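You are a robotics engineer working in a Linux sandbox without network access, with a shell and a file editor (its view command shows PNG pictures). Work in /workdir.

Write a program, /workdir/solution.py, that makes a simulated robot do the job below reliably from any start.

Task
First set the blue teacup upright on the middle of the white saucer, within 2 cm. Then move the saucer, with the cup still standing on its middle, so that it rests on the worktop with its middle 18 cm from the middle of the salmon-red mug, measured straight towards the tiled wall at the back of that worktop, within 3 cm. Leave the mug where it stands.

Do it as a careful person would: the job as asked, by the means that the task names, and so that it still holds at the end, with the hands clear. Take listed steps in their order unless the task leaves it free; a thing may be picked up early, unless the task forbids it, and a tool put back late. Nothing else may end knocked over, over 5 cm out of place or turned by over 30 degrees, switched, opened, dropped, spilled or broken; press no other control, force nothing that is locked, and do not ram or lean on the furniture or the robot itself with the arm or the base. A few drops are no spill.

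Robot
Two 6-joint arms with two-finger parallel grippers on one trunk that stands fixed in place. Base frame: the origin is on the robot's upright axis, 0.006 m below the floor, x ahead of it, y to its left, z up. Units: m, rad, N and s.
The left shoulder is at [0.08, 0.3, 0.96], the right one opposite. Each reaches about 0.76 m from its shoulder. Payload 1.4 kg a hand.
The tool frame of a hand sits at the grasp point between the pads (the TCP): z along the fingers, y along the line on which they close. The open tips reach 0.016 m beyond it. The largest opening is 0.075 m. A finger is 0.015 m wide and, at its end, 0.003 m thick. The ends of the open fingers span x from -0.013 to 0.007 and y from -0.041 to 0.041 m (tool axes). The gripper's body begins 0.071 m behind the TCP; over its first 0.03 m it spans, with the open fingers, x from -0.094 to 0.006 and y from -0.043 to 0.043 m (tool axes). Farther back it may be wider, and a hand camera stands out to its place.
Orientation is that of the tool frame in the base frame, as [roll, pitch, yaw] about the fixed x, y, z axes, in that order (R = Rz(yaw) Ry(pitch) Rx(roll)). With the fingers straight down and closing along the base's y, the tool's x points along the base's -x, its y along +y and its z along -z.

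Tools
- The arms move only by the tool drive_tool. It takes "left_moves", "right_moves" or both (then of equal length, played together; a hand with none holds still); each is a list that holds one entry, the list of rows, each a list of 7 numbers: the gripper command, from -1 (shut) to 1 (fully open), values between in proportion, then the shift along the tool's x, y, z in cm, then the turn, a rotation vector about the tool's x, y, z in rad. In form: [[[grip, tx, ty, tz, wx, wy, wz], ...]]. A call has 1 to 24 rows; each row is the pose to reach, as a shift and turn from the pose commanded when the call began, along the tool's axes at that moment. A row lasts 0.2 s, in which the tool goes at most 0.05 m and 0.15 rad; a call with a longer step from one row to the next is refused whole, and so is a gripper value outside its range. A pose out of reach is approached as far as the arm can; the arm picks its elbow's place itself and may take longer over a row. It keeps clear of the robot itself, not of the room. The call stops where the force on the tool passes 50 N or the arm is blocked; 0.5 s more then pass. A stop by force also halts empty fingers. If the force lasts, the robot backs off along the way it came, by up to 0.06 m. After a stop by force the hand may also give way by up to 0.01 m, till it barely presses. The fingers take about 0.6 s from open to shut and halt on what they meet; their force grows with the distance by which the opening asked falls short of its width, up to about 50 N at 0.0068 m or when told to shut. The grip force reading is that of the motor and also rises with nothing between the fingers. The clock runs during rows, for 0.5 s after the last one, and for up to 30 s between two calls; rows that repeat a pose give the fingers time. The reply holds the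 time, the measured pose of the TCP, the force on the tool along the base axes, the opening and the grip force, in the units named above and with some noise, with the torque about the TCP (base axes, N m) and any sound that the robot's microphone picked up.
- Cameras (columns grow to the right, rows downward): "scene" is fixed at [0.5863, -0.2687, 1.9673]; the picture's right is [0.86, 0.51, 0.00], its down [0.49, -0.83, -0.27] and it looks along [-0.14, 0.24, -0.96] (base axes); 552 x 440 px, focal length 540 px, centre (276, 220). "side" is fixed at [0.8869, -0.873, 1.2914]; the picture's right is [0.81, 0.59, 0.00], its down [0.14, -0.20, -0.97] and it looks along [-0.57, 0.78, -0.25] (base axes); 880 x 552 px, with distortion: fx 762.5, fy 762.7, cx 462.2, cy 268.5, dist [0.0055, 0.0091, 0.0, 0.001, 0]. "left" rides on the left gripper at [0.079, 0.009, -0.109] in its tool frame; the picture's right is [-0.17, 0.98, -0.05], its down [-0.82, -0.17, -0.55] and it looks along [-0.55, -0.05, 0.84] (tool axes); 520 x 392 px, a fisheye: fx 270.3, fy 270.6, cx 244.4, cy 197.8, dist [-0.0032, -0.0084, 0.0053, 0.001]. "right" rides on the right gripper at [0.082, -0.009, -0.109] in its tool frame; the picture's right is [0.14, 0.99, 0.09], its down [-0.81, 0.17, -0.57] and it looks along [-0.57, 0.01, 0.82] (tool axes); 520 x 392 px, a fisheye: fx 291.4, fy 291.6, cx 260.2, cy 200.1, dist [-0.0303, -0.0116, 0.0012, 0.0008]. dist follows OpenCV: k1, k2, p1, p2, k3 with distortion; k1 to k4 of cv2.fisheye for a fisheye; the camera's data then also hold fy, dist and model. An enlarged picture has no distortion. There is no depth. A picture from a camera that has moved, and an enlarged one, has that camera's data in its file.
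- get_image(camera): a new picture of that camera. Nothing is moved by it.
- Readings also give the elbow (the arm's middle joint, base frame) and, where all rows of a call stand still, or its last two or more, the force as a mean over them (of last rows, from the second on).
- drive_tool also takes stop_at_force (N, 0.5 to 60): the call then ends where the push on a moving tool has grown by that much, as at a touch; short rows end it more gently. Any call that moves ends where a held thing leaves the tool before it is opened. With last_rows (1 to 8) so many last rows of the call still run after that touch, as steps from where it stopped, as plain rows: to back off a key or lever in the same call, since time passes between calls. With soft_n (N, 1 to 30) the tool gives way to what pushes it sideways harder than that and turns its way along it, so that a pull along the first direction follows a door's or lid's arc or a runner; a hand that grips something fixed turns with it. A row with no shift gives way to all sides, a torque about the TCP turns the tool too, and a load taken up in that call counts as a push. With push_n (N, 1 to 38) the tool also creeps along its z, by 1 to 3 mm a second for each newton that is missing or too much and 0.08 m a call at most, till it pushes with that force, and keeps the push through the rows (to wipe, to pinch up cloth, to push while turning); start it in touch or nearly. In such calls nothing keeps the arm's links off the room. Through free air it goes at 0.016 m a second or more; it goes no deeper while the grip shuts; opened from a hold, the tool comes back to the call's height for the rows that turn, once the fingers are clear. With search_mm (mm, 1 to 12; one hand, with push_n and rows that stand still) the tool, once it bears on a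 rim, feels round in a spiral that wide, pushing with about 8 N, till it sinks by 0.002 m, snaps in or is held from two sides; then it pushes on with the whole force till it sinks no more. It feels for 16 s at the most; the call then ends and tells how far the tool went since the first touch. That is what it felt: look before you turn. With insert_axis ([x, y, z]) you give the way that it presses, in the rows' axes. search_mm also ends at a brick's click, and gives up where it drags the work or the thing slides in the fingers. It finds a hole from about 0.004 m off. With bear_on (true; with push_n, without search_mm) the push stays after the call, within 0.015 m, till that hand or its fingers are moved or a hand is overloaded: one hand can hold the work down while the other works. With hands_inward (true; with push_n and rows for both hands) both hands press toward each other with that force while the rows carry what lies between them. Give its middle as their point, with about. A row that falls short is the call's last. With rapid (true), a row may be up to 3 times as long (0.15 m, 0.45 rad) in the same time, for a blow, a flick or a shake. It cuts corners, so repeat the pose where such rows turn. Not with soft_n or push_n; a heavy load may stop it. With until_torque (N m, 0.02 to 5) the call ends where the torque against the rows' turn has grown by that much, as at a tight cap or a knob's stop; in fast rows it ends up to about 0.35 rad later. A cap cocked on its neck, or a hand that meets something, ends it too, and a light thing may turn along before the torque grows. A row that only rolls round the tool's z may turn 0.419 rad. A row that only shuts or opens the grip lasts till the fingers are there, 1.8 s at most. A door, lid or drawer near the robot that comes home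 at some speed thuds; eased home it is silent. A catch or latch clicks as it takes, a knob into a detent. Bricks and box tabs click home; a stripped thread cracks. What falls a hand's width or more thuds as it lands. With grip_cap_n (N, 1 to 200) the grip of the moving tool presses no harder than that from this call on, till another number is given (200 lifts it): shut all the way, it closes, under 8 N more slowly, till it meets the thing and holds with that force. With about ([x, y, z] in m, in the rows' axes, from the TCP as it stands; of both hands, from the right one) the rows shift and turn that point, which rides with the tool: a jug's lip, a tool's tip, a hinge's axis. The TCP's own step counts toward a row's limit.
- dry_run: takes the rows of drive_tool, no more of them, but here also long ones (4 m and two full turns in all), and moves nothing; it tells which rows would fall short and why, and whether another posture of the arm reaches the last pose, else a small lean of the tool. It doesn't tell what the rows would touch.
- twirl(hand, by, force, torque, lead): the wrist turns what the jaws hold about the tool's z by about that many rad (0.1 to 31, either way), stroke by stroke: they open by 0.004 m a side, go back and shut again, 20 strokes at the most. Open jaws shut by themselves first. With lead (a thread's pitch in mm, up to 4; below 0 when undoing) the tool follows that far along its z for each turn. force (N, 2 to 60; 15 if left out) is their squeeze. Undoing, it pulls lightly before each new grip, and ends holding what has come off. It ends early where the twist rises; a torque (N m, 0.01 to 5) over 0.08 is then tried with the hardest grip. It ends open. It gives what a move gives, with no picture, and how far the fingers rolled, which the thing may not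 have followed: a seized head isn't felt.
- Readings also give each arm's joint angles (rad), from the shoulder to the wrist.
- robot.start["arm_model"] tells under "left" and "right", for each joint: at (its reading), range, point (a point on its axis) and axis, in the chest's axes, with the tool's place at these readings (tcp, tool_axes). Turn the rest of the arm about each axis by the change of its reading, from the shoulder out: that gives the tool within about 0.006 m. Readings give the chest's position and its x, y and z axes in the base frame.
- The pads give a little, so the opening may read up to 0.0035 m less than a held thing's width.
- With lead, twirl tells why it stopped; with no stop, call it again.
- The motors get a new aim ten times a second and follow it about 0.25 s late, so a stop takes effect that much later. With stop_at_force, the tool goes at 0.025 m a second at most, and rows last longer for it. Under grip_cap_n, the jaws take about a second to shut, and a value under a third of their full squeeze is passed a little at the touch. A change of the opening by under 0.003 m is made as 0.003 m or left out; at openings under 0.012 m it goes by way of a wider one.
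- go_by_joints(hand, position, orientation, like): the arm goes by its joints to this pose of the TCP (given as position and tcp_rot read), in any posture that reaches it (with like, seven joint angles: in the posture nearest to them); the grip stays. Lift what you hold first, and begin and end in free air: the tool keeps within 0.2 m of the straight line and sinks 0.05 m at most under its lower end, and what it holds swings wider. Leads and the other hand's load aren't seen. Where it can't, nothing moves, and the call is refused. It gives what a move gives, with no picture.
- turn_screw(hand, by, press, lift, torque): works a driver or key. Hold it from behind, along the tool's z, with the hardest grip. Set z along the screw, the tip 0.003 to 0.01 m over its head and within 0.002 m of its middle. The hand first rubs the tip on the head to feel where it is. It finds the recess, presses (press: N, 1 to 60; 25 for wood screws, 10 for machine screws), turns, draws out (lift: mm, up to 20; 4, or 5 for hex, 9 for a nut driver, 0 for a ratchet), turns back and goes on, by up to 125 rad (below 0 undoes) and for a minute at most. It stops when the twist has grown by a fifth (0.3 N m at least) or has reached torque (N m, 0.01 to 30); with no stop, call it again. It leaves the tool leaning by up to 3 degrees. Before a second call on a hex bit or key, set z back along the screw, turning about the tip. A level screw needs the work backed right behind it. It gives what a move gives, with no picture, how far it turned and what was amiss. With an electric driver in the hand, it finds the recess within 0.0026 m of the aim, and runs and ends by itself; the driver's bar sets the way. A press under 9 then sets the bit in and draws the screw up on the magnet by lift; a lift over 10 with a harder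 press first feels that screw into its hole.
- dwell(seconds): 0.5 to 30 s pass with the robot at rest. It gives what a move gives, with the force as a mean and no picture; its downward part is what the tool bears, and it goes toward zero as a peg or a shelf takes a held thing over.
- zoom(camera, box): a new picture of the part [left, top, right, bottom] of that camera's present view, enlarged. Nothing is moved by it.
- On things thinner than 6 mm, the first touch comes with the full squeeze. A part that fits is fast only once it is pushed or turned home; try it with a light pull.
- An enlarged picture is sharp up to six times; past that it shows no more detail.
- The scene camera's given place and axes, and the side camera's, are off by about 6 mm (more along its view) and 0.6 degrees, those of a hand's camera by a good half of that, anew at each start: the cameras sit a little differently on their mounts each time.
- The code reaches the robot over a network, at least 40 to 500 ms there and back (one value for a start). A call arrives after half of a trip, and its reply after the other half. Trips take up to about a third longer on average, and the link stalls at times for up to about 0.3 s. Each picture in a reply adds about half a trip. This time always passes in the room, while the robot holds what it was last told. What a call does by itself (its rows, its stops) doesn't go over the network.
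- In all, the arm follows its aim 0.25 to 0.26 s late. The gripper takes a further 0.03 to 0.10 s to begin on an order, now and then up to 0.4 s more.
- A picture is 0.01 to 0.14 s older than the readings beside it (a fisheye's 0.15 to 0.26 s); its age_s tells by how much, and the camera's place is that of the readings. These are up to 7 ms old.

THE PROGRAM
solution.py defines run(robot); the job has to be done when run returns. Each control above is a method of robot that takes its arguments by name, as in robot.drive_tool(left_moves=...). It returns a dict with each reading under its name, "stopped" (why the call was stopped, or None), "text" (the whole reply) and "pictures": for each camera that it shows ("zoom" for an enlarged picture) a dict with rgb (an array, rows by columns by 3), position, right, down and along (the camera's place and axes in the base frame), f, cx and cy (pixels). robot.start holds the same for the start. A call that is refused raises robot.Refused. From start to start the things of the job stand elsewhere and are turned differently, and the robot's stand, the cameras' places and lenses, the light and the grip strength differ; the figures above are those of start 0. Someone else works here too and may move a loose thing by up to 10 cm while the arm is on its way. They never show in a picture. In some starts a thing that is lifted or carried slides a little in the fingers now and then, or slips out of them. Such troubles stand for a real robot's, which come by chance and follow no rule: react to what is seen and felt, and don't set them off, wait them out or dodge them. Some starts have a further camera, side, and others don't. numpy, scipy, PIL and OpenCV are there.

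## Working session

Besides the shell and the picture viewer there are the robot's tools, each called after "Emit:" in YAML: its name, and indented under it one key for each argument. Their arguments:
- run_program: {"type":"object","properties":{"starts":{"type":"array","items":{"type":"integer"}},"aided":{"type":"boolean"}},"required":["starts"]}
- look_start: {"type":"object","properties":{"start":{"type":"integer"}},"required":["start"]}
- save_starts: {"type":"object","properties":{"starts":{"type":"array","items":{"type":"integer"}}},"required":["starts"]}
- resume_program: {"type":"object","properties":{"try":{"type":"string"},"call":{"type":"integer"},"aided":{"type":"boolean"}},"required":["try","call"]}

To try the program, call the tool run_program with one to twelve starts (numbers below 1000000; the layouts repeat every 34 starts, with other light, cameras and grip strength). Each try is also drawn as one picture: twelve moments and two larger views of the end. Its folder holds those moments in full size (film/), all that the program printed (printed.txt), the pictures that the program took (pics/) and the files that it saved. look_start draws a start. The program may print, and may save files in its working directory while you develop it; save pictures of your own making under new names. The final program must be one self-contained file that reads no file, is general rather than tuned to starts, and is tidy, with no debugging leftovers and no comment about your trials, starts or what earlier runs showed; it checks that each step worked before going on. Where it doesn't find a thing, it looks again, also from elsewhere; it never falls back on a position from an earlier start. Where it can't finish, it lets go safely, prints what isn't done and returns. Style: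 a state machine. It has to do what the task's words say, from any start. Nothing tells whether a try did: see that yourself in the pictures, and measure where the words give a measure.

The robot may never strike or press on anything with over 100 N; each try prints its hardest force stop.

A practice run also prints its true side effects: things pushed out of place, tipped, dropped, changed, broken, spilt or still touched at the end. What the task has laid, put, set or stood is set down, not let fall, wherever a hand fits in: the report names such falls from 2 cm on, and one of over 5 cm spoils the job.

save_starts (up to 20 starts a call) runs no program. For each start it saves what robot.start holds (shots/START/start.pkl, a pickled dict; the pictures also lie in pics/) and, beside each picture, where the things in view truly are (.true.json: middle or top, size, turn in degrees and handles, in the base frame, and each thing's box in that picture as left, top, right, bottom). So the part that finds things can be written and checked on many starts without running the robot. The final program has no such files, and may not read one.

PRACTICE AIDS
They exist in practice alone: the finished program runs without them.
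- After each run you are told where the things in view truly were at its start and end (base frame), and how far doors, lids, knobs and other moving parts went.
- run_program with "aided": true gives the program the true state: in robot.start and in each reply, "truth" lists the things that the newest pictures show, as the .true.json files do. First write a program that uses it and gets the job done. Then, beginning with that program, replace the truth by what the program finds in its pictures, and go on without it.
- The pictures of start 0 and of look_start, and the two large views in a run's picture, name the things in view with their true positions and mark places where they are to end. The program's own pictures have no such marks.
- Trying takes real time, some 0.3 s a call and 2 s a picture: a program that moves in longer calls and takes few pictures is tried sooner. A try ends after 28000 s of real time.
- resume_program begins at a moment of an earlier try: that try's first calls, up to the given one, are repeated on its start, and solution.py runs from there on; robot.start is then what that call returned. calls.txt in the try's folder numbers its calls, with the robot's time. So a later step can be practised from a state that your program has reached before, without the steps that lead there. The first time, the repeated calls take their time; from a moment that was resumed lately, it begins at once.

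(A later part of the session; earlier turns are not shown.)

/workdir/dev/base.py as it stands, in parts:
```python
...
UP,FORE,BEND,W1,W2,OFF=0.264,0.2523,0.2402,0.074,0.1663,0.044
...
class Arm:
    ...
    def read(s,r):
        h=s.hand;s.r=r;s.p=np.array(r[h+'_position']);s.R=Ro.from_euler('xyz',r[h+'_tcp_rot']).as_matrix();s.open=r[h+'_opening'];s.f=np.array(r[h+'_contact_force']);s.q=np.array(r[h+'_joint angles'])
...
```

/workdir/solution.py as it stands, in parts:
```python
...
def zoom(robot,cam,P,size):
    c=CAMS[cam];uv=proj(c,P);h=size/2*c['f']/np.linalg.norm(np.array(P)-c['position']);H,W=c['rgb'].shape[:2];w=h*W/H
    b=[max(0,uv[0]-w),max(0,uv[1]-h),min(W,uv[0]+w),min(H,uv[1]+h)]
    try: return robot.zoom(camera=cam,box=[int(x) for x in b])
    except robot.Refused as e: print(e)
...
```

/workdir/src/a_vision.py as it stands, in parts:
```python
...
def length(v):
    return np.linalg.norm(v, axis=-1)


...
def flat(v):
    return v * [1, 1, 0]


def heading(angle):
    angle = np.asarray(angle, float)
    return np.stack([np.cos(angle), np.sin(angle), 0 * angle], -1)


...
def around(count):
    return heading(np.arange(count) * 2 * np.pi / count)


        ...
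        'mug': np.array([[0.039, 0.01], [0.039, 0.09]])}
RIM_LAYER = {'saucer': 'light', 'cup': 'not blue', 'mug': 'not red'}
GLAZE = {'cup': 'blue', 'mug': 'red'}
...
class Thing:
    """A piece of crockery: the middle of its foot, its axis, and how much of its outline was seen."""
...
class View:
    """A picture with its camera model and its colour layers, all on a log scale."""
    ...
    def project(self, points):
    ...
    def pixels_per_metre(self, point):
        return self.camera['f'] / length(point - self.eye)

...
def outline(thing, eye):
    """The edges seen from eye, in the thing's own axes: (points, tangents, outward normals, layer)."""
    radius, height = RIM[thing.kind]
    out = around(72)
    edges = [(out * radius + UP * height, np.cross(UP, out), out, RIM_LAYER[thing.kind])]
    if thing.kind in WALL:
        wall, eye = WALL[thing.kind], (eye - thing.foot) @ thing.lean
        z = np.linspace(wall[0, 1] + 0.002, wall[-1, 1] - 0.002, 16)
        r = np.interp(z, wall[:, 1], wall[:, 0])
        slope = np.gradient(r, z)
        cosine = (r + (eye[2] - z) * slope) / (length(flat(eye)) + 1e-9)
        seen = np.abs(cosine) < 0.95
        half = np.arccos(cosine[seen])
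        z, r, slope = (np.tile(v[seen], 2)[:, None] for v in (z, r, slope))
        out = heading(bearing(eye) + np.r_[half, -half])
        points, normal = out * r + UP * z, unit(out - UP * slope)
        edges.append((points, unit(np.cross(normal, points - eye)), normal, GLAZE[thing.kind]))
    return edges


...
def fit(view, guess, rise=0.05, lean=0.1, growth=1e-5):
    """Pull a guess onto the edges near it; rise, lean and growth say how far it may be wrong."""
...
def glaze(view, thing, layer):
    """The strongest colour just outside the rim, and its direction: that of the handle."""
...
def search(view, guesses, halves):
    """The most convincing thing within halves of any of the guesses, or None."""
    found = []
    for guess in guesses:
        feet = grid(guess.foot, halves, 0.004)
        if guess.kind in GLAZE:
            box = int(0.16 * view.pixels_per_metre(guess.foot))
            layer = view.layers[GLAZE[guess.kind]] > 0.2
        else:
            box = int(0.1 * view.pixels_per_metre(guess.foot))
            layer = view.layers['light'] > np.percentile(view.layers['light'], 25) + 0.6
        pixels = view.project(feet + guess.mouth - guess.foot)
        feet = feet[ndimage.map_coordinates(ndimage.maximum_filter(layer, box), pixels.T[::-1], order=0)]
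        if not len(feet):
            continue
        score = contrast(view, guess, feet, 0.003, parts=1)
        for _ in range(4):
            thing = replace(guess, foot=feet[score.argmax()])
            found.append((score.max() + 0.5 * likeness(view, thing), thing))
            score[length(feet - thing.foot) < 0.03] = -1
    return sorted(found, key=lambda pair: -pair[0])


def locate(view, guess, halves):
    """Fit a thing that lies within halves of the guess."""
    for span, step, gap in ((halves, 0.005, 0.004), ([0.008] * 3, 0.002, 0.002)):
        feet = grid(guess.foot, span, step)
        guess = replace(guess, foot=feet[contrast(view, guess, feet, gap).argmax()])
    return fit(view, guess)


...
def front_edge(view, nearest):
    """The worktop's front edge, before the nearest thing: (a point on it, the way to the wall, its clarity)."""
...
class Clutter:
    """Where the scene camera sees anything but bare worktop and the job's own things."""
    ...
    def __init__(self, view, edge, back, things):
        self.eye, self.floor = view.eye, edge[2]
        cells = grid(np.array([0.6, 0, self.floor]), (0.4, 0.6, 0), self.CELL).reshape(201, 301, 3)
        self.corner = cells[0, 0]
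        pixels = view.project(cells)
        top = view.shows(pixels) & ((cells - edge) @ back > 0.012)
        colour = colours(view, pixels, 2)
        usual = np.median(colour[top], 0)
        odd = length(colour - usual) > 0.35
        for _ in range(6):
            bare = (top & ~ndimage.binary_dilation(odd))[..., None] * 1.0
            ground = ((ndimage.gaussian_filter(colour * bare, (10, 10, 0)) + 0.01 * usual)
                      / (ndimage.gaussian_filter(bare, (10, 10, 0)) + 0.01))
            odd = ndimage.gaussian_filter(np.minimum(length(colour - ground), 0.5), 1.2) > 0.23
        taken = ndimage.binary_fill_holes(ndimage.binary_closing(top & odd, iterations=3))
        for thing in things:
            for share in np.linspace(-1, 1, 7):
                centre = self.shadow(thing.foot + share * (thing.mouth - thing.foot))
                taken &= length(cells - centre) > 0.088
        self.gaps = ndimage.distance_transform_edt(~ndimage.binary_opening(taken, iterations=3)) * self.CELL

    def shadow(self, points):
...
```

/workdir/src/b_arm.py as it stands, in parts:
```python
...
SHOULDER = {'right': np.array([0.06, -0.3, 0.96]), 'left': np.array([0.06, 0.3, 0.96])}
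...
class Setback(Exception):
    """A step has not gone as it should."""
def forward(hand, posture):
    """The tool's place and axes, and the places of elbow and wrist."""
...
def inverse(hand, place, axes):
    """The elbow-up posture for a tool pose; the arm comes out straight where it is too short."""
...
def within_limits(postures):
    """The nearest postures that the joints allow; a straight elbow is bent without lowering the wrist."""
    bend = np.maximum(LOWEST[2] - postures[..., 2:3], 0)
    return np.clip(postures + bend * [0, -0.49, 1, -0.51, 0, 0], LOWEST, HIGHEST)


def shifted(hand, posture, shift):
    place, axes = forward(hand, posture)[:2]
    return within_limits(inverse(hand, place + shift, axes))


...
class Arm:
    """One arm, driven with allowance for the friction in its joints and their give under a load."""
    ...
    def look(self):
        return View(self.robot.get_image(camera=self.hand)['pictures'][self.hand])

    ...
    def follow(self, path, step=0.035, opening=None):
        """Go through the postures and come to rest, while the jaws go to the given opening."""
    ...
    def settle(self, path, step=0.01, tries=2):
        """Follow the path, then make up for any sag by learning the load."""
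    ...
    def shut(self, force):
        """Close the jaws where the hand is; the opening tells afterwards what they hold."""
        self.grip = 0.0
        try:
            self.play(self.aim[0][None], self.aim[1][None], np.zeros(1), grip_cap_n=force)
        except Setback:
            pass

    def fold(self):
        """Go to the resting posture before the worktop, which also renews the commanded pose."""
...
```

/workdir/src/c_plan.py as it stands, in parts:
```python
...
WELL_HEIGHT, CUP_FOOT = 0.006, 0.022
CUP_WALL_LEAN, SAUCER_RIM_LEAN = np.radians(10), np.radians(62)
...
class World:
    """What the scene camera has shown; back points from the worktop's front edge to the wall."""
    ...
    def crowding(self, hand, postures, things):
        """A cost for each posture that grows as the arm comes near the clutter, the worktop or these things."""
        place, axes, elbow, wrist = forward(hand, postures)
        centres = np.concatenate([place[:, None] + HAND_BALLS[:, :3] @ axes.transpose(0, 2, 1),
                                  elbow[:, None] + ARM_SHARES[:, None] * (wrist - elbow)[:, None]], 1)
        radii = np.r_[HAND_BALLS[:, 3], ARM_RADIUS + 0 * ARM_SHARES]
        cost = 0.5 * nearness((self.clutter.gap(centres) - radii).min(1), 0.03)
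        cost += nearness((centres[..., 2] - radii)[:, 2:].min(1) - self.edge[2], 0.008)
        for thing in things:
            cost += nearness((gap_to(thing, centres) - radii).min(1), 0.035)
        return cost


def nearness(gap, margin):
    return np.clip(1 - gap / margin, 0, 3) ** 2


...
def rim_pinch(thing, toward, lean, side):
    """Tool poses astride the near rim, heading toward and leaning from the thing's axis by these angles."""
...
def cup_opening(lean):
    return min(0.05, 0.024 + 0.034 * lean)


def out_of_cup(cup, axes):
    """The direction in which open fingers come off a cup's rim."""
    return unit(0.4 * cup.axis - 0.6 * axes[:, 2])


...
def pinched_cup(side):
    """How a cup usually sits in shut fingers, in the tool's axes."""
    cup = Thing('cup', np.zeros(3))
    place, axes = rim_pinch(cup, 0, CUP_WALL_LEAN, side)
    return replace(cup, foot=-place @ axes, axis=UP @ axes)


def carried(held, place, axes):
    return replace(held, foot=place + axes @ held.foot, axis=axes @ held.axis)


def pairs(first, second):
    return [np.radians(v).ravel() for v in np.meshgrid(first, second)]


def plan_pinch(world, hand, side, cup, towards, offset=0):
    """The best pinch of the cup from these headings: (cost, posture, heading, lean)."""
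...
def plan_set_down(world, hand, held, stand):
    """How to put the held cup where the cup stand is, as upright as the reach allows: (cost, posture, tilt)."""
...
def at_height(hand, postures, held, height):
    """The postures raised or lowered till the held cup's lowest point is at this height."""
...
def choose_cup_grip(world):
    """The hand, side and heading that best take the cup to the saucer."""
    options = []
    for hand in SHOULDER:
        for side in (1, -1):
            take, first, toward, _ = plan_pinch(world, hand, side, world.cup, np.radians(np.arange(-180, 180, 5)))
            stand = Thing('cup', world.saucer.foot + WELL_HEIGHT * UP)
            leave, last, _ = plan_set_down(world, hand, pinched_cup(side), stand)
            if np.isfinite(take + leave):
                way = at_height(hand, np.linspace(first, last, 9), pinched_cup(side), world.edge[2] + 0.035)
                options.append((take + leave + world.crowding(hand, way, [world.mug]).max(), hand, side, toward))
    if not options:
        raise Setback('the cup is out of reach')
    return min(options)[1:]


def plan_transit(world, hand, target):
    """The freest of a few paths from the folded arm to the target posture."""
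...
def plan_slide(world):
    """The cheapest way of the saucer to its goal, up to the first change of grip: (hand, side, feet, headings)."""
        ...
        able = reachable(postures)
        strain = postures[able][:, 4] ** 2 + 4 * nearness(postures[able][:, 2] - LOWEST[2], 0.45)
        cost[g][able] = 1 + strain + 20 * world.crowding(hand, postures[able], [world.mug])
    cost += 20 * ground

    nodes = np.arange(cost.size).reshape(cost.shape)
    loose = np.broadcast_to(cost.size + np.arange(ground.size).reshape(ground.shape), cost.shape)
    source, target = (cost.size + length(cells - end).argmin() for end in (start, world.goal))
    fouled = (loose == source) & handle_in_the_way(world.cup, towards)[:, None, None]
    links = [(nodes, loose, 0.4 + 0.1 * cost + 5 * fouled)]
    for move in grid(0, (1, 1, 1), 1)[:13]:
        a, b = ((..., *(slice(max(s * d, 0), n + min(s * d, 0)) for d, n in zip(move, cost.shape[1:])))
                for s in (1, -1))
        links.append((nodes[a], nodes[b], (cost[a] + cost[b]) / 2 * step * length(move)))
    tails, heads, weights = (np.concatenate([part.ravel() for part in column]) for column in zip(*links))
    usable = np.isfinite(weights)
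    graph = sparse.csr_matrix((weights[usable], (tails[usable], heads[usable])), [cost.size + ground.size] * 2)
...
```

View /workdir/v/a.png

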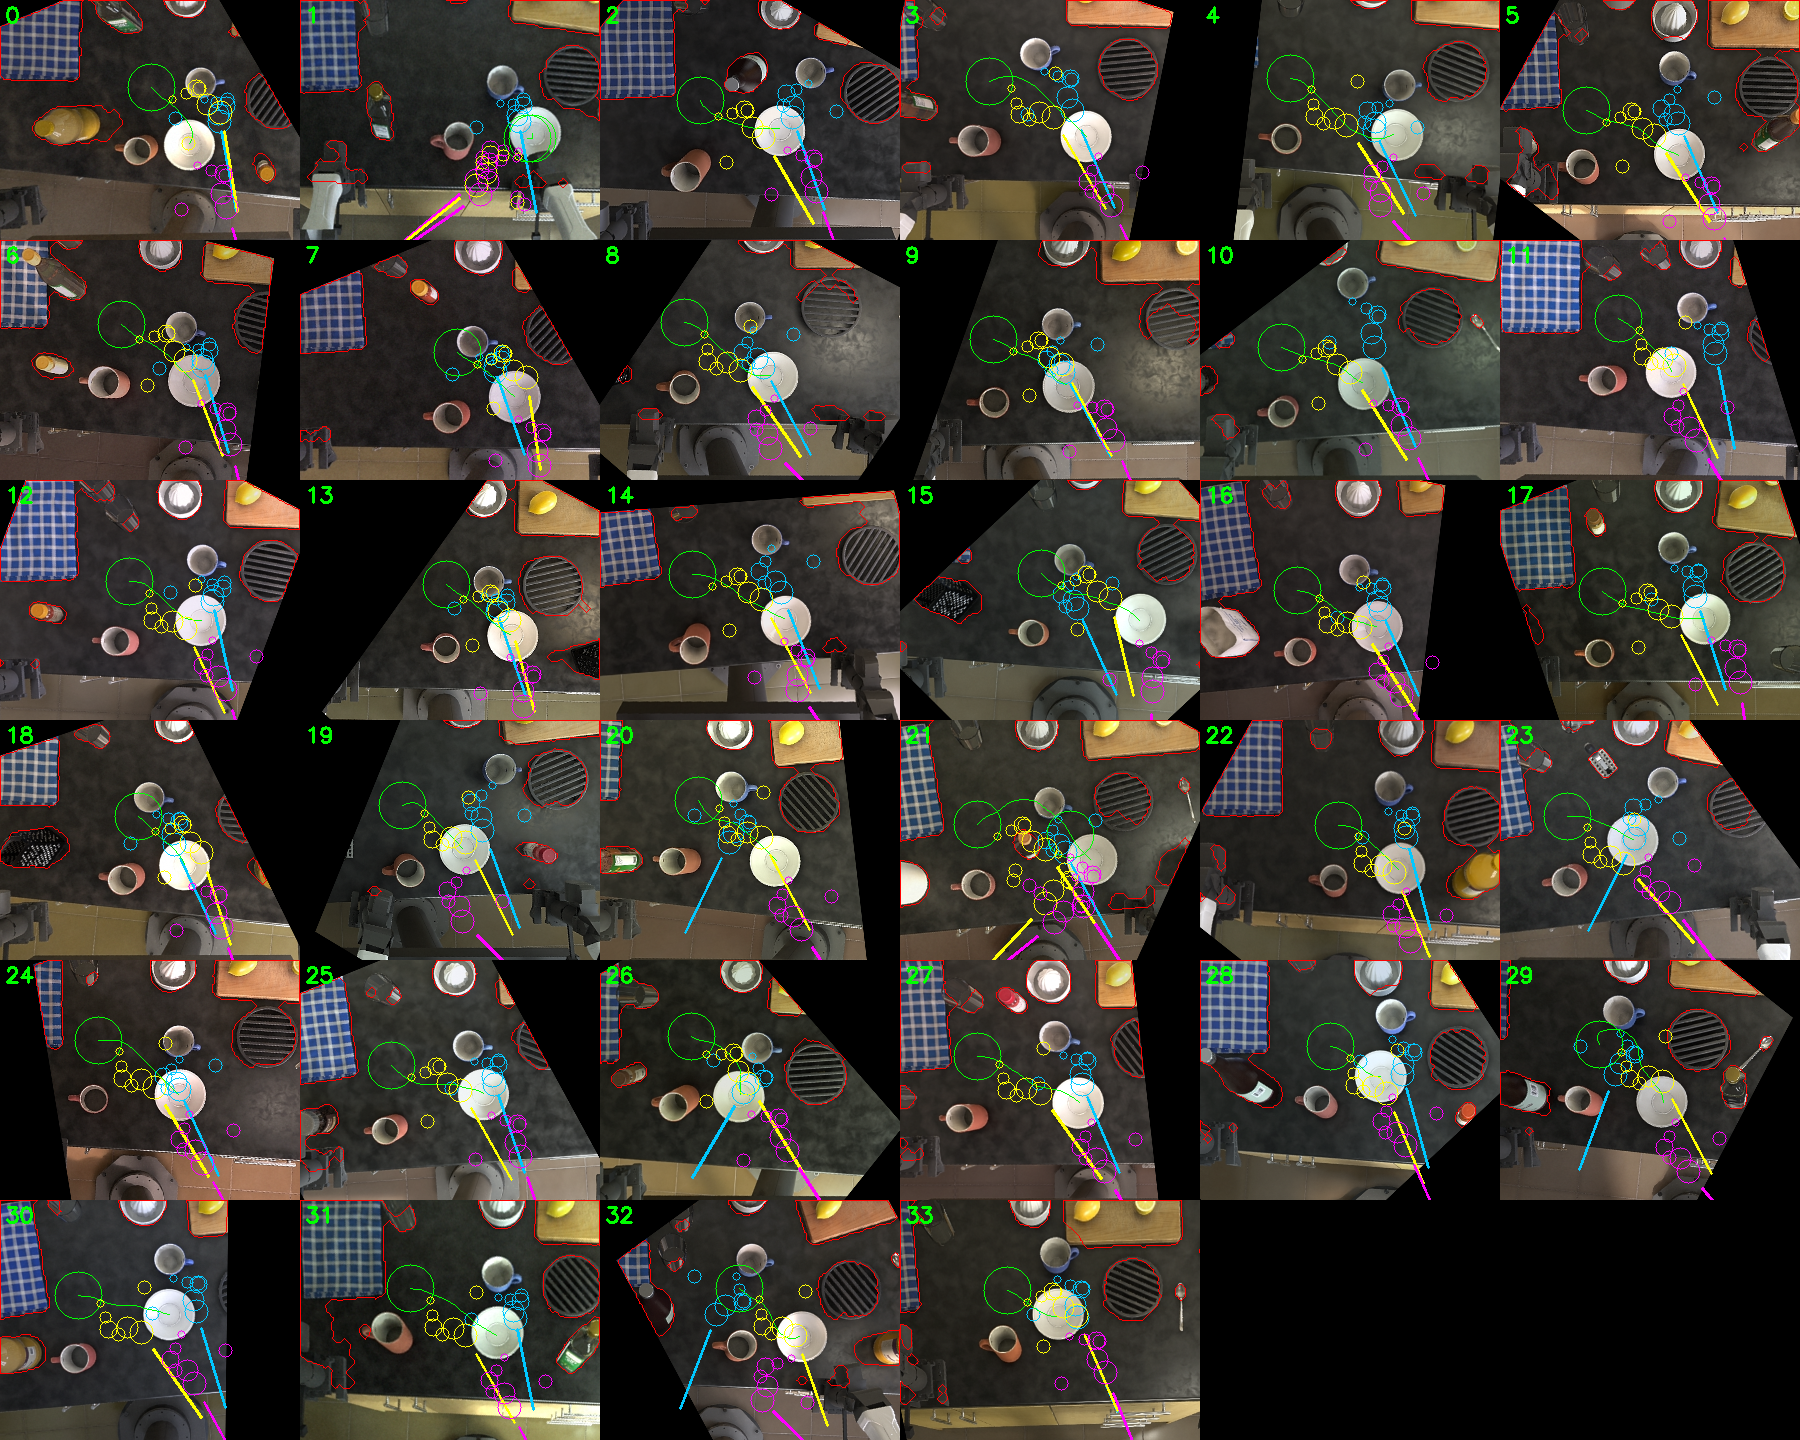

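```bash
cd /workdir && cat > ed.py <<'E'
def sub(f,*pairs):
    s=open(f).read()
    for a,b in zip(pairs[::2],pairs[1::2]):
        assert s.count(a)==1,(s.count(a),a)
        s=s.replace(a,b)
    open(f,'w').write(s)
def cut(f,start,end,new):
    s=open(f).read(); i=s.index(start); j=s.index(end,i+1) if end else len(s)
    open(f,'w').write(s[:i]+new+s[j:])
A,B,C,D=['src/'+n+'.py' for n in 'a_vision b_arm c_plan d_job'.split()]
E
python - <<'E'
from ed import *
sub(A,"        self.gaps = ndimage.distance_transform_edt(~ndimage.binary_opening(taken, iterations=3)) * self.CELL\n",
"        taken = ndimage.binary_opening(taken, iterations=3)\n        inside = np.minimum(ndimage.distance_transform_edt(taken), 5)\n        self.gaps = (ndimage.distance_transform_edt(~taken) - inside) * self.CELL\n",
"""    radius, height = RIM[thing.kind]
    out = around(60)
    spokes = out[:, None] * (radius + np.array([0.008, 0.013, 0.018, 0.023]))[:, None] + UP * height * 0.83
""","""    inner, outer, height = HANDLE[thing.kind]
    out = around(60)
    spokes = out[:, None] * np.linspace(inner, outer, 4)[:, None] + UP * height
""",
"RIM_LAYER =","HANDLE = {'cup': (0.05, 0.065, 0.05), 'mug': (0.06, 0.074, 0.06)}  # from radius, to radius, height\nRIM_LAYER =")
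sub(C,"(loose == source) &","(loose != target) &","return np.clip(1 - gap / margin, 0, 3) ** 2","return np.clip(1 - gap / margin, 0, 2.5) ** 3","cost = 0.5 * nearness(","cost = 0.4 * nearness(")
E
python t8.py 1 35 2 3 14 20 21 23 26 27 29 32
```

```text
[ 0.231 -0.3    1.039] [(array([-0.631,  0.024,  1.345,  1.529,  0.008, -0.625]), [-0.632, 0.024, 0.0, 1.585, 1.529, 1.578, -0.627]), (array([-0.006,  0.085,  1.287,  1.531, -0.006,  0.004]), [0.005, 0.086, 0.0, 1.527, 1.531, 1.576, -0.005])]
1 mh90 cup r-1 to10 b23 cr0.0 t0 cr0.0 | r-1 20>60 cr0.9 e0.82 sg0.029 0.5s
35 mh90 cup r-1 to10 b20 cr0.0 t0 cr0.1 | r-1 70>60 cr0.3 e0.87 sg0.019 0.4s
2 mh84 cup r-1 to-10 b33 cr0.1 t0 cr0.0 | r1 30>60 cr0.0 e1.20 sg0.005 0.5s
3 mh90 cup r-1 to20 b58 cr0.0 t0 cr0.0 | r1 30>60 cr0.0 e0.61 sg0.071 0.5s
14 mh90 cup r1 to30 b51 cr0.0 t0 cr0.0 | r1 30>70 cr0.0 e0.83 sg0.022 0.5s
20 mh84 cup l-1 to-25 b43 cr0.0 t6 cr0.0 | r1 30>60 cr0.0 e0.73 sg0.032 0.5s
21 mh96 cup r1 to35 b34 cr0.4 t0 cr0.0 | r1 -10>60 cr5.8 e0.60 sg0.012 0.5s
23 mh96 cup l1 to-15 b52 cr0.0 t1 cr0.0 | r1 40>60 cr0.4 e0.58 sg0.032 0.4s
26 mh90 cup l-1 to-35 b40 cr0.0 t0 cr0.0 | r1 40>50 cr0.3 e0.60 sg0.066 0.5s
27 mh90 cup r-1 to10 b35 cr0.0 t0 cr0.0 | r1 30>60 cr0.0 e0.77 sg0.003 0.5s
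29 mh84 cup l-1 to-25 b46 cr0.0 t1 cr0.0 | r-1 30>50 cr0.0 e0.70 sg0.044 0.5s
32 mh90 cup l-1 to-35 b46 cr0.1 t15 cr0.0 | r1 -20>20 cr0.5 e1.81 sg0.032 | r-1 0>50 cr2.9 e1.17 sg0.084 0.7s
```

View /workdir/v/a.png

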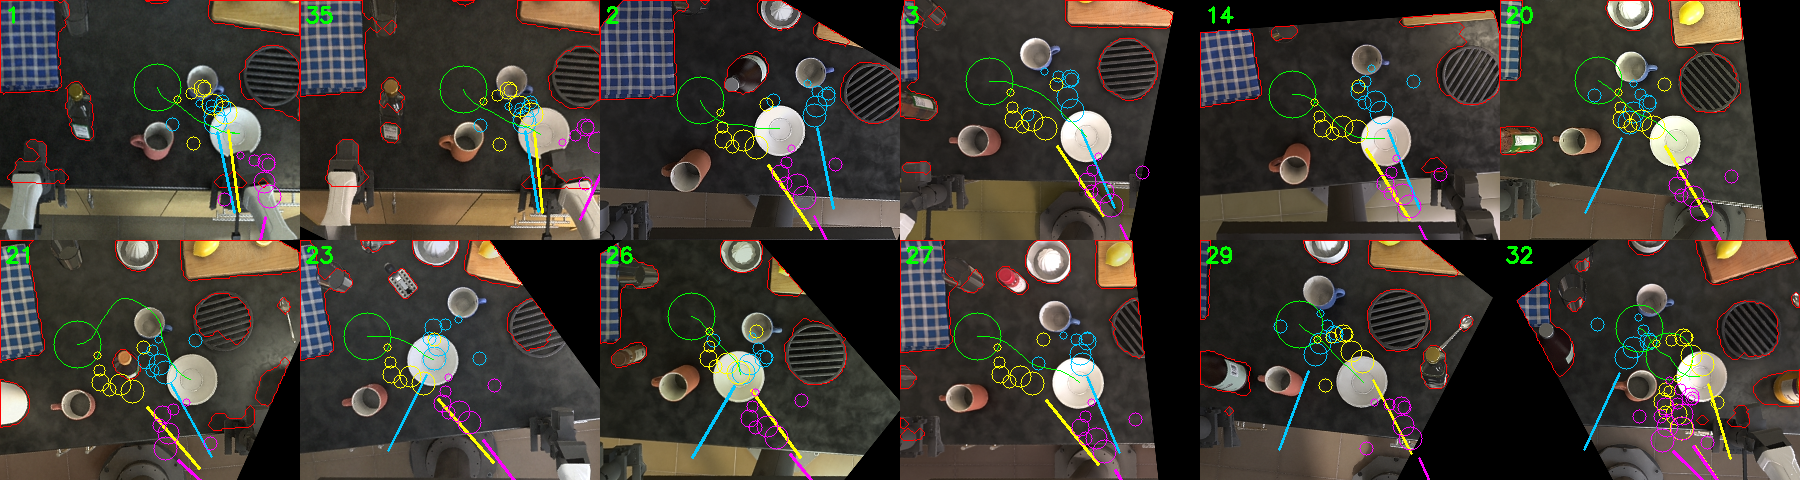

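```bash
cd /workdir && python - <<'E'
from ed import *
sub(A,'''def locate(view, guess, halves):''','''def locate(view, guess, halves, **doubts):''',"    return fit(view, guess)\n","    return fit(view, guess, **doubts)\n",
'"""The most convincing thing within halves of any of the guesses, or None."""','"""Rims of the right colour within halves of any of the guesses, the best first: (score, thing)."""')
E
cat > src/d_job.py <<'E'


# ---------------------------------------------------------------- the job

WORK_AREA = np.array([0.62, 0.0, 0.91]), (0.32, 0.55, 0)  # roughly where a kitchen worktop lies before the robot
CUP_TOLERANCE, SAUCER_TOLERANCE = 0.011, 0.014
MOST_ROUNDS = 14


class Job:
    """A state machine: each state is a method that returns the next one, or None at the end."""

    def __init__(self, robot):
        self.robot = robot
        self.arms = {hand: Arm(robot, hand) for hand in SHOULDER}
        self.world = None
        self.rounds = 0
        self.arm = self.side = self.toward = None  # the grip in use
        self.offset = np.zeros(3)  # from where the scene camera shows a thing to where the hand's readings put it
        self.held = None  # the cup in the fingers, in the tool's axes
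        self.way = None  # the saucer's planned feet and the tool's headings
        self.gripped = None  # the saucer as the hand saw it when it took hold

    def run(self):
        state = self.clear_the_view
        while state:
            try:
                state = state()
            except (Setback, self.robot.Refused) as trouble:
                print(f'{state.__name__}: {trouble}')
                state = self.let_go

    # ------------------------------------------------------------ looking

    def picture(self, camera):
        return View(self.robot.get_image(camera=camera)['pictures'][camera])

    def enlarge(self, view, thing):
        half = 0.1 * view.pixels_per_metre(thing.mouth) * view.size / view.size[1]
        centre = np.clip(view.project(thing.mouth), half, view.size - half)
        box = [int(v) for v in (*(centre - half), *(centre + half))]
        return View(self.robot.zoom(camera='scene', box=box)['pictures']['zoom'])

    def find(self, view, kind, floor):
        """Find a thing in the scene picture and measure it in an enlargement; floor may be unknown."""
        centre, halves = WORK_AREA
        foot = centre if floor is None else flat(centre) + floor * UP
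        found = search(view, [Thing(kind, foot, scale=s) for s in ((0.94, 1, 1.06) if kind == 'mug' else [1])], halves)
        if not found or found[0][0] < 0.8:
            raise Setback(f'the {kind} is not to be seen')
        close = self.enlarge(view, found[0][1])
        thing = fit(close, found[0][1], rise=0.05 if floor is None else 1e-4, lean=1e-4,
                    growth=0.05 if kind in GLAZE else 1e-5)
        if kind in GLAZE:
            thing.handle = glaze(close, thing, GLAZE[kind])[1]
        return thing

    def sight(self, view, thing, halves):
        """Measure a thing with the hand's camera, as the hand's readings would place it."""
        seen = locate(view, replace(thing, foot=thing.foot + self.offset, scale=1.0), halves)
        if seen.match < 0.4 or length(seen.mouth - thing.mouth) > 0.05:
            raise Setback(f'the {thing.kind} is not where it was')
        self.offset = seen.mouth - thing.mouth
        return seen

    # ------------------------------------------------------------ states

    def clear_the_view(self):
        for arm in self.arms.values():
            if arm.place[2] < 1.0:
                arm.follow([shifted(arm.hand, arm.posture, rise * UP)
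                            for rise in np.linspace(0.02, 1.02 - arm.place[2], 4)])
            arm.fold()
        return self.survey

    def observe(self):
        view = self.picture('scene')
        saucer = self.find(view, 'saucer', self.world.edge[2] if self.world else None)
        cup, mug = (self.find(view, kind, saucer.foot[2]) for kind in ('cup', 'mug'))
        edge, back, _ = front_edge(view, min(saucer.foot, mug.foot, key=lambda foot: foot[0]))
        self.world = World(cup, saucer, mug, edge, back, Clutter(view, edge, back, (cup, saucer, mug)))

    def survey(self):
        self.rounds += 1
        if self.rounds > MOST_ROUNDS:
            return None
        self.observe()
        world = self.world
        if length(flat(world.cup.mouth - world.saucer.mouth)) > CUP_TOLERANCE:
            return self.reach_for_cup
        if length(flat(world.saucer.foot - world.goal)) > SAUCER_TOLERANCE:
            return self.reach_for_saucer
        return None

    def reach_for_cup(self):
        hand, self.side, self.toward = choose_cup_grip(self.world)
        self.arm, self.offset = self.arms[hand], np.zeros(3)
        _, pinch, _, lean = plan_pinch(self.world, hand, self.side, self.world.cup, [self.toward])
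        hover = shifted(hand, pinch, 0.07 * out_of_cup(self.world.cup, forward(hand, pinch)[1]) + 0.01 * UP)
        self.arm.follow(plan_transit(self.world, hand, hover), opening=cup_opening(lean))
        return self.pinch_cup

    def pinch_cup(self):
        arm = self.arm
        for halves in ([0.04] * 3, [0.015] * 3):
            cup = self.sight(arm.look(), self.world.cup, halves)
            cost, pinch, _, lean = plan_pinch(self.world, arm.hand, self.side, cup, [self.toward], self.offset)
            if not np.isfinite(cost):
                raise Setback('the cup is out of reach')
            outward = out_of_cup(cup, forward(arm.hand, pinch)[1])
            arm.follow([shifted(arm.hand, pinch, 0.035 * outward)], 0.015, cup_opening(lean))
        arm.settle([shifted(arm.hand, pinch, 0.015 * outward), pinch], tries=1)
        for force in (7, 15, 30):
            arm.shut(force)
        self.check_grip('cup', 0.002)
        self.held = pinched_cup(self.side)
        return self.carry_cup

    def check_grip(self, kind, thinnest):
        if not thinnest < self.arm.opening < 0.014:
            raise Setback(f'the {kind} is not in the fingers')

    def carry_cup(self):
        arm, world = self.arm, self.world
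        height = world.edge[2] + self.offset[2] + 0.036
        arm.load = 1.5
        drawn_in = shifted(arm.hand, arm.posture, -0.005 * heading(arm.posture[0]))
        arm.settle([at_height(arm.hand, drawn_in, self.held, height)], tries=3)
        self.measure_held(arm.look())
        stand = Thing('cup', world.saucer.foot + self.offset + WELL_HEIGHT * UP)
        over = plan_set_down(world, arm.hand, self.held, stand)[1]
        arm.settle(at_height(arm.hand, np.linspace(arm.posture, over, 7)[1:], self.held, height), 0.02, tries=1)
        return self.place_cup

    def measure_held(self, view):
        self.check_grip('cup', 0.002)
        arm = self.arm
        cup = locate(view, carried(self.held, arm.place, arm.axes), [0.015] * 3)
        if cup.match > 0.35:
            self.held = replace(cup, foot=(cup.foot - arm.place) @ arm.axes, axis=cup.axis @ arm.axes)

    def place_cup(self):
        arm = self.arm
        for clearance, halves in ((0.014, [0.04, 0.04, 0.025]), (-0.001, [0.01] * 3)):
            view = arm.look()
            self.measure_held(view)
            saucer = self.sight(view, self.world.saucer, halves)
            stand = Thing('cup', saucer.foot + WELL_HEIGHT * saucer.axis, saucer.axis)
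            _, down, tilt = plan_set_down(self.world, arm.hand, self.held, stand)
            arm.settle([shifted(arm.hand, down, clearance * UP)], 0.008, tries=int(clearance > 0))
        arm.load = 0.0
        arm.follow([shifted(arm.hand, down, -0.003 * UP)], 0.006)
        self.held = None
        loose = shifted(arm.hand, down, -self.side * 0.045 * np.sin(tilt) * arm.axes[:, 1])
        arm.follow(np.linspace(down, loose, 4), 0.005, cup_opening(tilt + CUP_WALL_LEAN))
        arm.follow([shifted(arm.hand, loose, 0.045 * out_of_cup(stand, arm.axes))], 0.012)
        self.world.cup.foot = self.world.saucer.foot + WELL_HEIGHT * UP
        return self.withdraw

    def reach_for_saucer(self):
        hand, self.side, *self.way = plan_slide(self.world)
        self.arm, self.offset, self.toward = self.arms[hand], np.zeros(3), self.way[1][0]
        place, axes = rim_pinch(self.world.saucer, self.toward, SAUCER_RIM_LEAN, self.side)
        hover = within_limits(inverse(hand, place - 0.04 * heading(self.toward) + 0.05 * UP, axes))
        self.arm.follow(plan_transit(self.world, hand, hover), opening=0.026)
        return self.pinch_saucer

    def pinch_saucer(self):
        arm = self.arm
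        for halves in ([0.04] * 3, [0.015] * 3):
            self.gripped = self.sight(arm.look(), self.world.saucer, halves)
            pinch = inverse(arm.hand, *rim_pinch(self.gripped, self.toward, SAUCER_RIM_LEAN, self.side))
            arm.settle([shifted(arm.hand, pinch, -0.03 * heading(self.toward))], tries=1)
        arm.follow([pinch], 0.008)
        for force in (7, 18):
            arm.shut(force)
        self.check_grip('saucer', 0.0005)
        return self.slide_saucer

    def slide_saucer(self):
        arm, (feet, towards) = self.arm, self.way
        place, axes = rim_pinch(self.gripped, towards, SAUCER_RIM_LEAN, self.side)
        arm.follow(inverse(arm.hand, place + feet - feet[0], axes), 0.012)
        self.check_grip('saucer', 0.0005)
        self.world.cup.foot = feet[-1] + WELL_HEIGHT * UP
        return self.let_go

    def let_go(self):
        arm = self.arm
        if arm is None:
            return self.survey
        if arm.grip == 0:
            here = arm.posture
            arm.load, self.held = 0.0, None
            arm.follow([here] * 2, 0.008, 0.024)
            arm.follow([shifted(arm.hand, here, -0.04 * arm.axes[:, 2])], 0.01)
        return self.withdraw

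    def withdraw(self):
        arm, self.arm = self.arm, None
        arm.follow(plan_transit(self.world, arm.hand, arm.posture)[-2::-1])
        arm.fold()
        return self.survey


def run(robot):
    Job(robot).run()
E
cat > src/z_dbg.py <<'E'


# ======== development wrapper: logging only
import builtins, traceback, time
np.set_printoptions(precision=3, suppress=True, linewidth=200)
_log = open('log.txt', 'w')
def log(*a): builtins.print(*a, file=_log, flush=True)
def print(*a):
    log('!!', *a); builtins.print(*[str(x)[:90] for x in a])
mm = lambda v: np.round(np.asarray(v) * 1000).astype(int)
TR = {}
def _body(t):
    y = np.radians(t['yaw']); o = 0.013 if t['name'] == 'teacup' else (t['size'][0] - t['size'][1]) / 2 * (t['name'] == 'mug')
    return np.array(t['centre']) - o * heading(y)
def _tr():
    return ' '.join(f"{n[0].upper()}{mm(_body(TR[n]))}y{TR[n]['yaw']:.0f}t{TR[n]['tilt']}" for n in ('teacup', 'saucer') if n in TR)
class _Robot:
    def __init__(s, r): s.r = r; s.start = r.start; s.Refused = r.Refused; s.n = 0; s.clock = 0
    def __getattr__(s, k):
        def call(**kw):
            s.n += 1
            rep = getattr(s.r, k)(**kw)
            s.clock = rep.get('clock', s.clock)
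            for t in rep.get('truth') or []: TR[t['name']] = t
            extra = [l for l in rep['text'].split('\n') if k == 'drive_tool' and not l.startswith(('left_', 'right_', 'chest', 'clock')) and 'allow a turn' not in l]
            if extra: log('     TEXT', str(extra)[:200])
            return rep
        return call
def _wrap(owner, name, after):
    f = owner[name] if isinstance(owner, dict) else getattr(owner, name)
    def g(*a, **k):
        r = f(*a, **k); after(r, *a, **k); return r
    g.__name__ = name
    owner.__setitem__(name, g) if isinstance(owner, dict) else setattr(owner, name, g)
_wrap(Arm, 'follow', lambda r, s, path, *a, **k: log(f'  {s.robot.n} go {mm(s.place)} err{mm(s.place - forward(s.hand, np.array(path[-1]))[0])} b{np.degrees(np.arccos(-s.axes[2, 2])):.0f} e{s.posture[2]:.2f} L{s.load:.1f} o{s.opening}', _tr()))
_wrap(Arm, 'shut', lambda r, s, f: log(f'  {s.robot.n} shut{f} {mm(s.place)} o{s.opening}', _tr()))
_wrap(globals(), 'fit', lambda r, v, g, **k: log(f'  {_R.n} fit {r.kind} {mm(r.foot)} ax{np.degrees(np.arcsin(r.axis[:2])).round(0)} s{r.scale:.3f} m{r.match:.2f}'))
_wrap(globals(), 'search', lambda r, v, g, h: log(f'  {_R.n} search {g[0].kind}', [(round(float(a), 2), mm(b.foot[:2]).tolist()) for a, b in r[:3]]))
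def _state(name):
    f = getattr(Job, name)
    def g(s):
        log(f'== {name} call {_R.n} t={_R.clock}', (s.arm.hand, s.side, round(float(np.degrees(s.toward)))) if s.arm and name.startswith('pinch') else ''); return f(s)
    g.__name__ = name; setattr(Job, name, g)
for _n in 'survey reach_for_cup pinch_cup carry_cup place_cup reach_for_saucer pinch_saucer slide_saucer let_go withdraw'.split(): _state(_n)
#HOOK
def run(robot):
    global _R
    _R = _Robot(robot)
    try: Job(_R).run()
    except Exception: print('CRASH'); log(traceback.format_exc())
    if TR:
        c, s, m = (_body(TR[n]) for n in ('teacup', 'saucer', 'mug'))
        print(f"END cup {mm((c - s)[:2])} t{TR['teacup']['tilt']} saucer {mm((s - m - 0.18 * heading(np.radians(TR['mug']['yaw'] - 90)))[:2])} t={_R.clock}")
E
cat > mk.sh <<'E'
#!/bin/bash
cd /workdir; cat src/a_vision.py src/b_arm.py src/c_plan.py src/d_job.py > solution.py
if [ "$1" != final ]; then if [ -n "$1" ]; then sed "/^#HOOK/r $1" src/z_dbg.py >> solution.py; else cat src/z_dbg.py >> solution.py; fi; fi
python -m py_compile solution.py && wc -l solution.py
E
chmod +x mk.sh; echo "MOST_ROUNDS=5" > dev/h1.py; ./mk.sh dev/h1.py
```

```text
932 solution.py
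```

Emit:
run_program:
  starts: [0,10,20]
  aided: true

```text
start 0: the program ran to its end; ended at 106 s after 65 calls; force stops 0; side effects: none; picture: runs/009_start0/film.png
truly, at the start (base frame, m): teacup middle [0.66, -0.175, 0.946], turned -86.0 degrees; saucer middle [0.477, -0.122, 0.925], turned -28.0 degrees; deep worktop top [0.881, -0.154, 0.916], turned -97.0 degrees; lid middle [0.403, -0.345, 1.01], turned -160.0 degrees; spice jar middle [0.403, -0.345, 0.965], turned -160.0 degrees; squash bottle middle [0.545, 0.195, 1.029], turned -151.0 degrees; squash bottle cap middle [0.545, 0.195, 1.139], turned -151.0 degrees; mug middle [0.473, 0.029, 0.961], turned 83.0 degrees; teaspoon middle [0.571, -0.545, 0.923], turned 34.0 degrees; top drawer unit drawer middle [0.526, -0.446, 0.784], slid to 0.0 (shut 0.0, open 0.475); trivet middle [0.61, -0.384, 0.924], turned -37.0 degrees
truly, at the end (base frame, m): teacup middle [0.484, -0.127, 0.953], turned -50.0 degrees; saucer middle [0.477, -0.122, 0.925], turned -28.0 degrees; deep worktop top [0.881, -0.154, 0.916], turned -97.0 degrees; lid middle [0.403, -0.345, 1.01], turned -160.0 degrees; spice jar middle [0.403, -0.345, 0.965], turned -160.0 degrees; squash bottle middle [0.546, 0.195, 1.029], turned -151.0 degrees; squash bottle cap middle [0.546, 0.195, 1.139], turned -151.0 degrees; mug middle [0.473, 0.029, 0.961], turned 83.0 degrees; trivet middle [0.61, -0.384, 0.924], turned -37.0 degrees; top drawer unit drawer middle [0.526, -0.446, 0.784], slid to 0.0 (shut 0.0, open 0.475); teaspoon middle [0.571, -0.545, 0.923], turned 34.0 degrees
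truly, parts that move: top drawer unit drawer slides from 0 (shut) to 475 (open) mm: 0 at the start, 0 to 0 on the way, 0 at the end
pinch_cup: the cup is not where it was
pinch_cup: the cup is not where it was
pinch_cup: the cup is not where it was
pinch_cup: the cup is not where it was
END cup [-1  5] t0 saucer [-172 -111] t=105.8

start 10: the program ran to its end; ended at 83 s after 53 calls; force stops 0; side effects: none; picture: runs/009_start10/film.png
truly, at the start (base frame, m): teacup middle [0.767, -0.023, 0.948], turned -75.0 degrees; saucer middle [0.478, -0.047, 0.927], turned 128.0 degrees; deep worktop top [0.858, 0.012, 0.917], turned -86.0 degrees; mug middle [0.404, 0.2, 0.963], turned 94.0 degrees; coffee jar lid middle [0.491, 0.422, 1.025], turned -77.0 degrees; coffee jar middle [0.491, 0.422, 0.976], turned -77.0 degrees; top drawer unit drawer middle [0.561, -0.34, 0.786], slid to 0.0 (shut 0.0, open 0.475); teaspoon middle [0.626, -0.412, 0.924], turned 38.0 degrees
truly, at the end (base frame, m): teacup middle [0.593, 0.194, 0.954], turned -5.0 degrees; saucer middle [0.584, 0.194, 0.927], turned 158.0 degrees; deep worktop top [0.858, 0.012, 0.917], turned -86.0 degrees; mug middle [0.404, 0.2, 0.963], turned 94.0 degrees; coffee jar lid middle [0.491, 0.422, 1.025], turned -77.0 degrees; coffee jar middle [0.491, 0.422, 0.976], turned -77.0 degrees; top drawer unit drawer middle [0.561, -0.34, 0.786], slid to 0.0 (shut 0.0, open 0.475); teaspoon middle [0.626, -0.412, 0.924], turned 38.0 degrees
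truly, parts that move: top drawer unit drawer slides from 0 (shut) to 475 (open) mm: 0 at the start, 0 to 0 on the way, 0 at the end; second drawer unit drawer slides from 0 (shut) to 475 (open) mm: 0 at the start, 0 to 0 on the way, 0 at the end
END cup [-4  1] t0 saucer [-1  0] t=81.9

start 20: the program ran to its end; ended at 113 s after 64 calls; force stops 0; side effects: none; picture: runs/009_start20/film.png
truly, at the start (base frame, m): teacup middle [0.707, 0.023, 0.948], turned -88.0 degrees; saucer middle [0.497, -0.081, 0.927], turned 61.0 degrees; deep worktop top [0.882, 0.031, 0.917], turned -96.0 degrees; condiment bottle middle [0.497, 0.353, 1.034], turned -87.0 degrees; lid middle [0.497, 0.353, 1.145], turned -87.0 degrees; mug middle [0.497, 0.198, 0.962], turned 84.0 degrees; oven temperature dial middle [0.493, -0.726, 0.82], turned to 0.0 degrees (shut 0.0, open 270.0); juice glass middle [0.647, -0.419, 0.958], turned -109.0 degrees; top drawer unit drawer middle [0.53, -0.264, 0.786], slid to 0.0 (shut 0.0, open 0.475)
truly, at the end (base frame, m): teacup middle [0.511, -0.089, 0.954], turned -47.0 degrees; saucer middle [0.497, -0.081, 0.927], turned 61.0 degrees; deep worktop top [0.882, 0.031, 0.917], turned -96.0 degrees; condiment bottle middle [0.497, 0.353, 1.034], turned -87.0 degrees; lid middle [0.497, 0.353, 1.145], turned -87.0 degrees; mug middle [0.497, 0.198, 0.962], turned 84.0 degrees; top drawer unit drawer middle [0.53, -0.264, 0.786], slid to 0.0 (shut 0.0, open 0.475); juice glass middle [0.647, -0.419, 0.958], turned -109.0 degrees
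truly, parts that move: oven temperature dial turns from 0 (shut) to 270 (open) degrees: 0 at the start, 0 to 0 on the way, 0 at the end; top drawer unit drawer slides from 0 (shut) to 475 (open) mm: 0 at the start, 0 to 0 on the way, 0 at the end; second drawer unit drawer slides from 0 (shut) to 475 (open) mm: 0 at the start, 0 to 0 on the way, 0 at the end
pinch_cup: the cup is not where it was
pinch_cup: the cup is not where it was
pinch_cup: the cup is not where it was
pinch_cup: the cup is not where it was
END cup [5 2] t0 saucer [-177 -242] t=113.1
```

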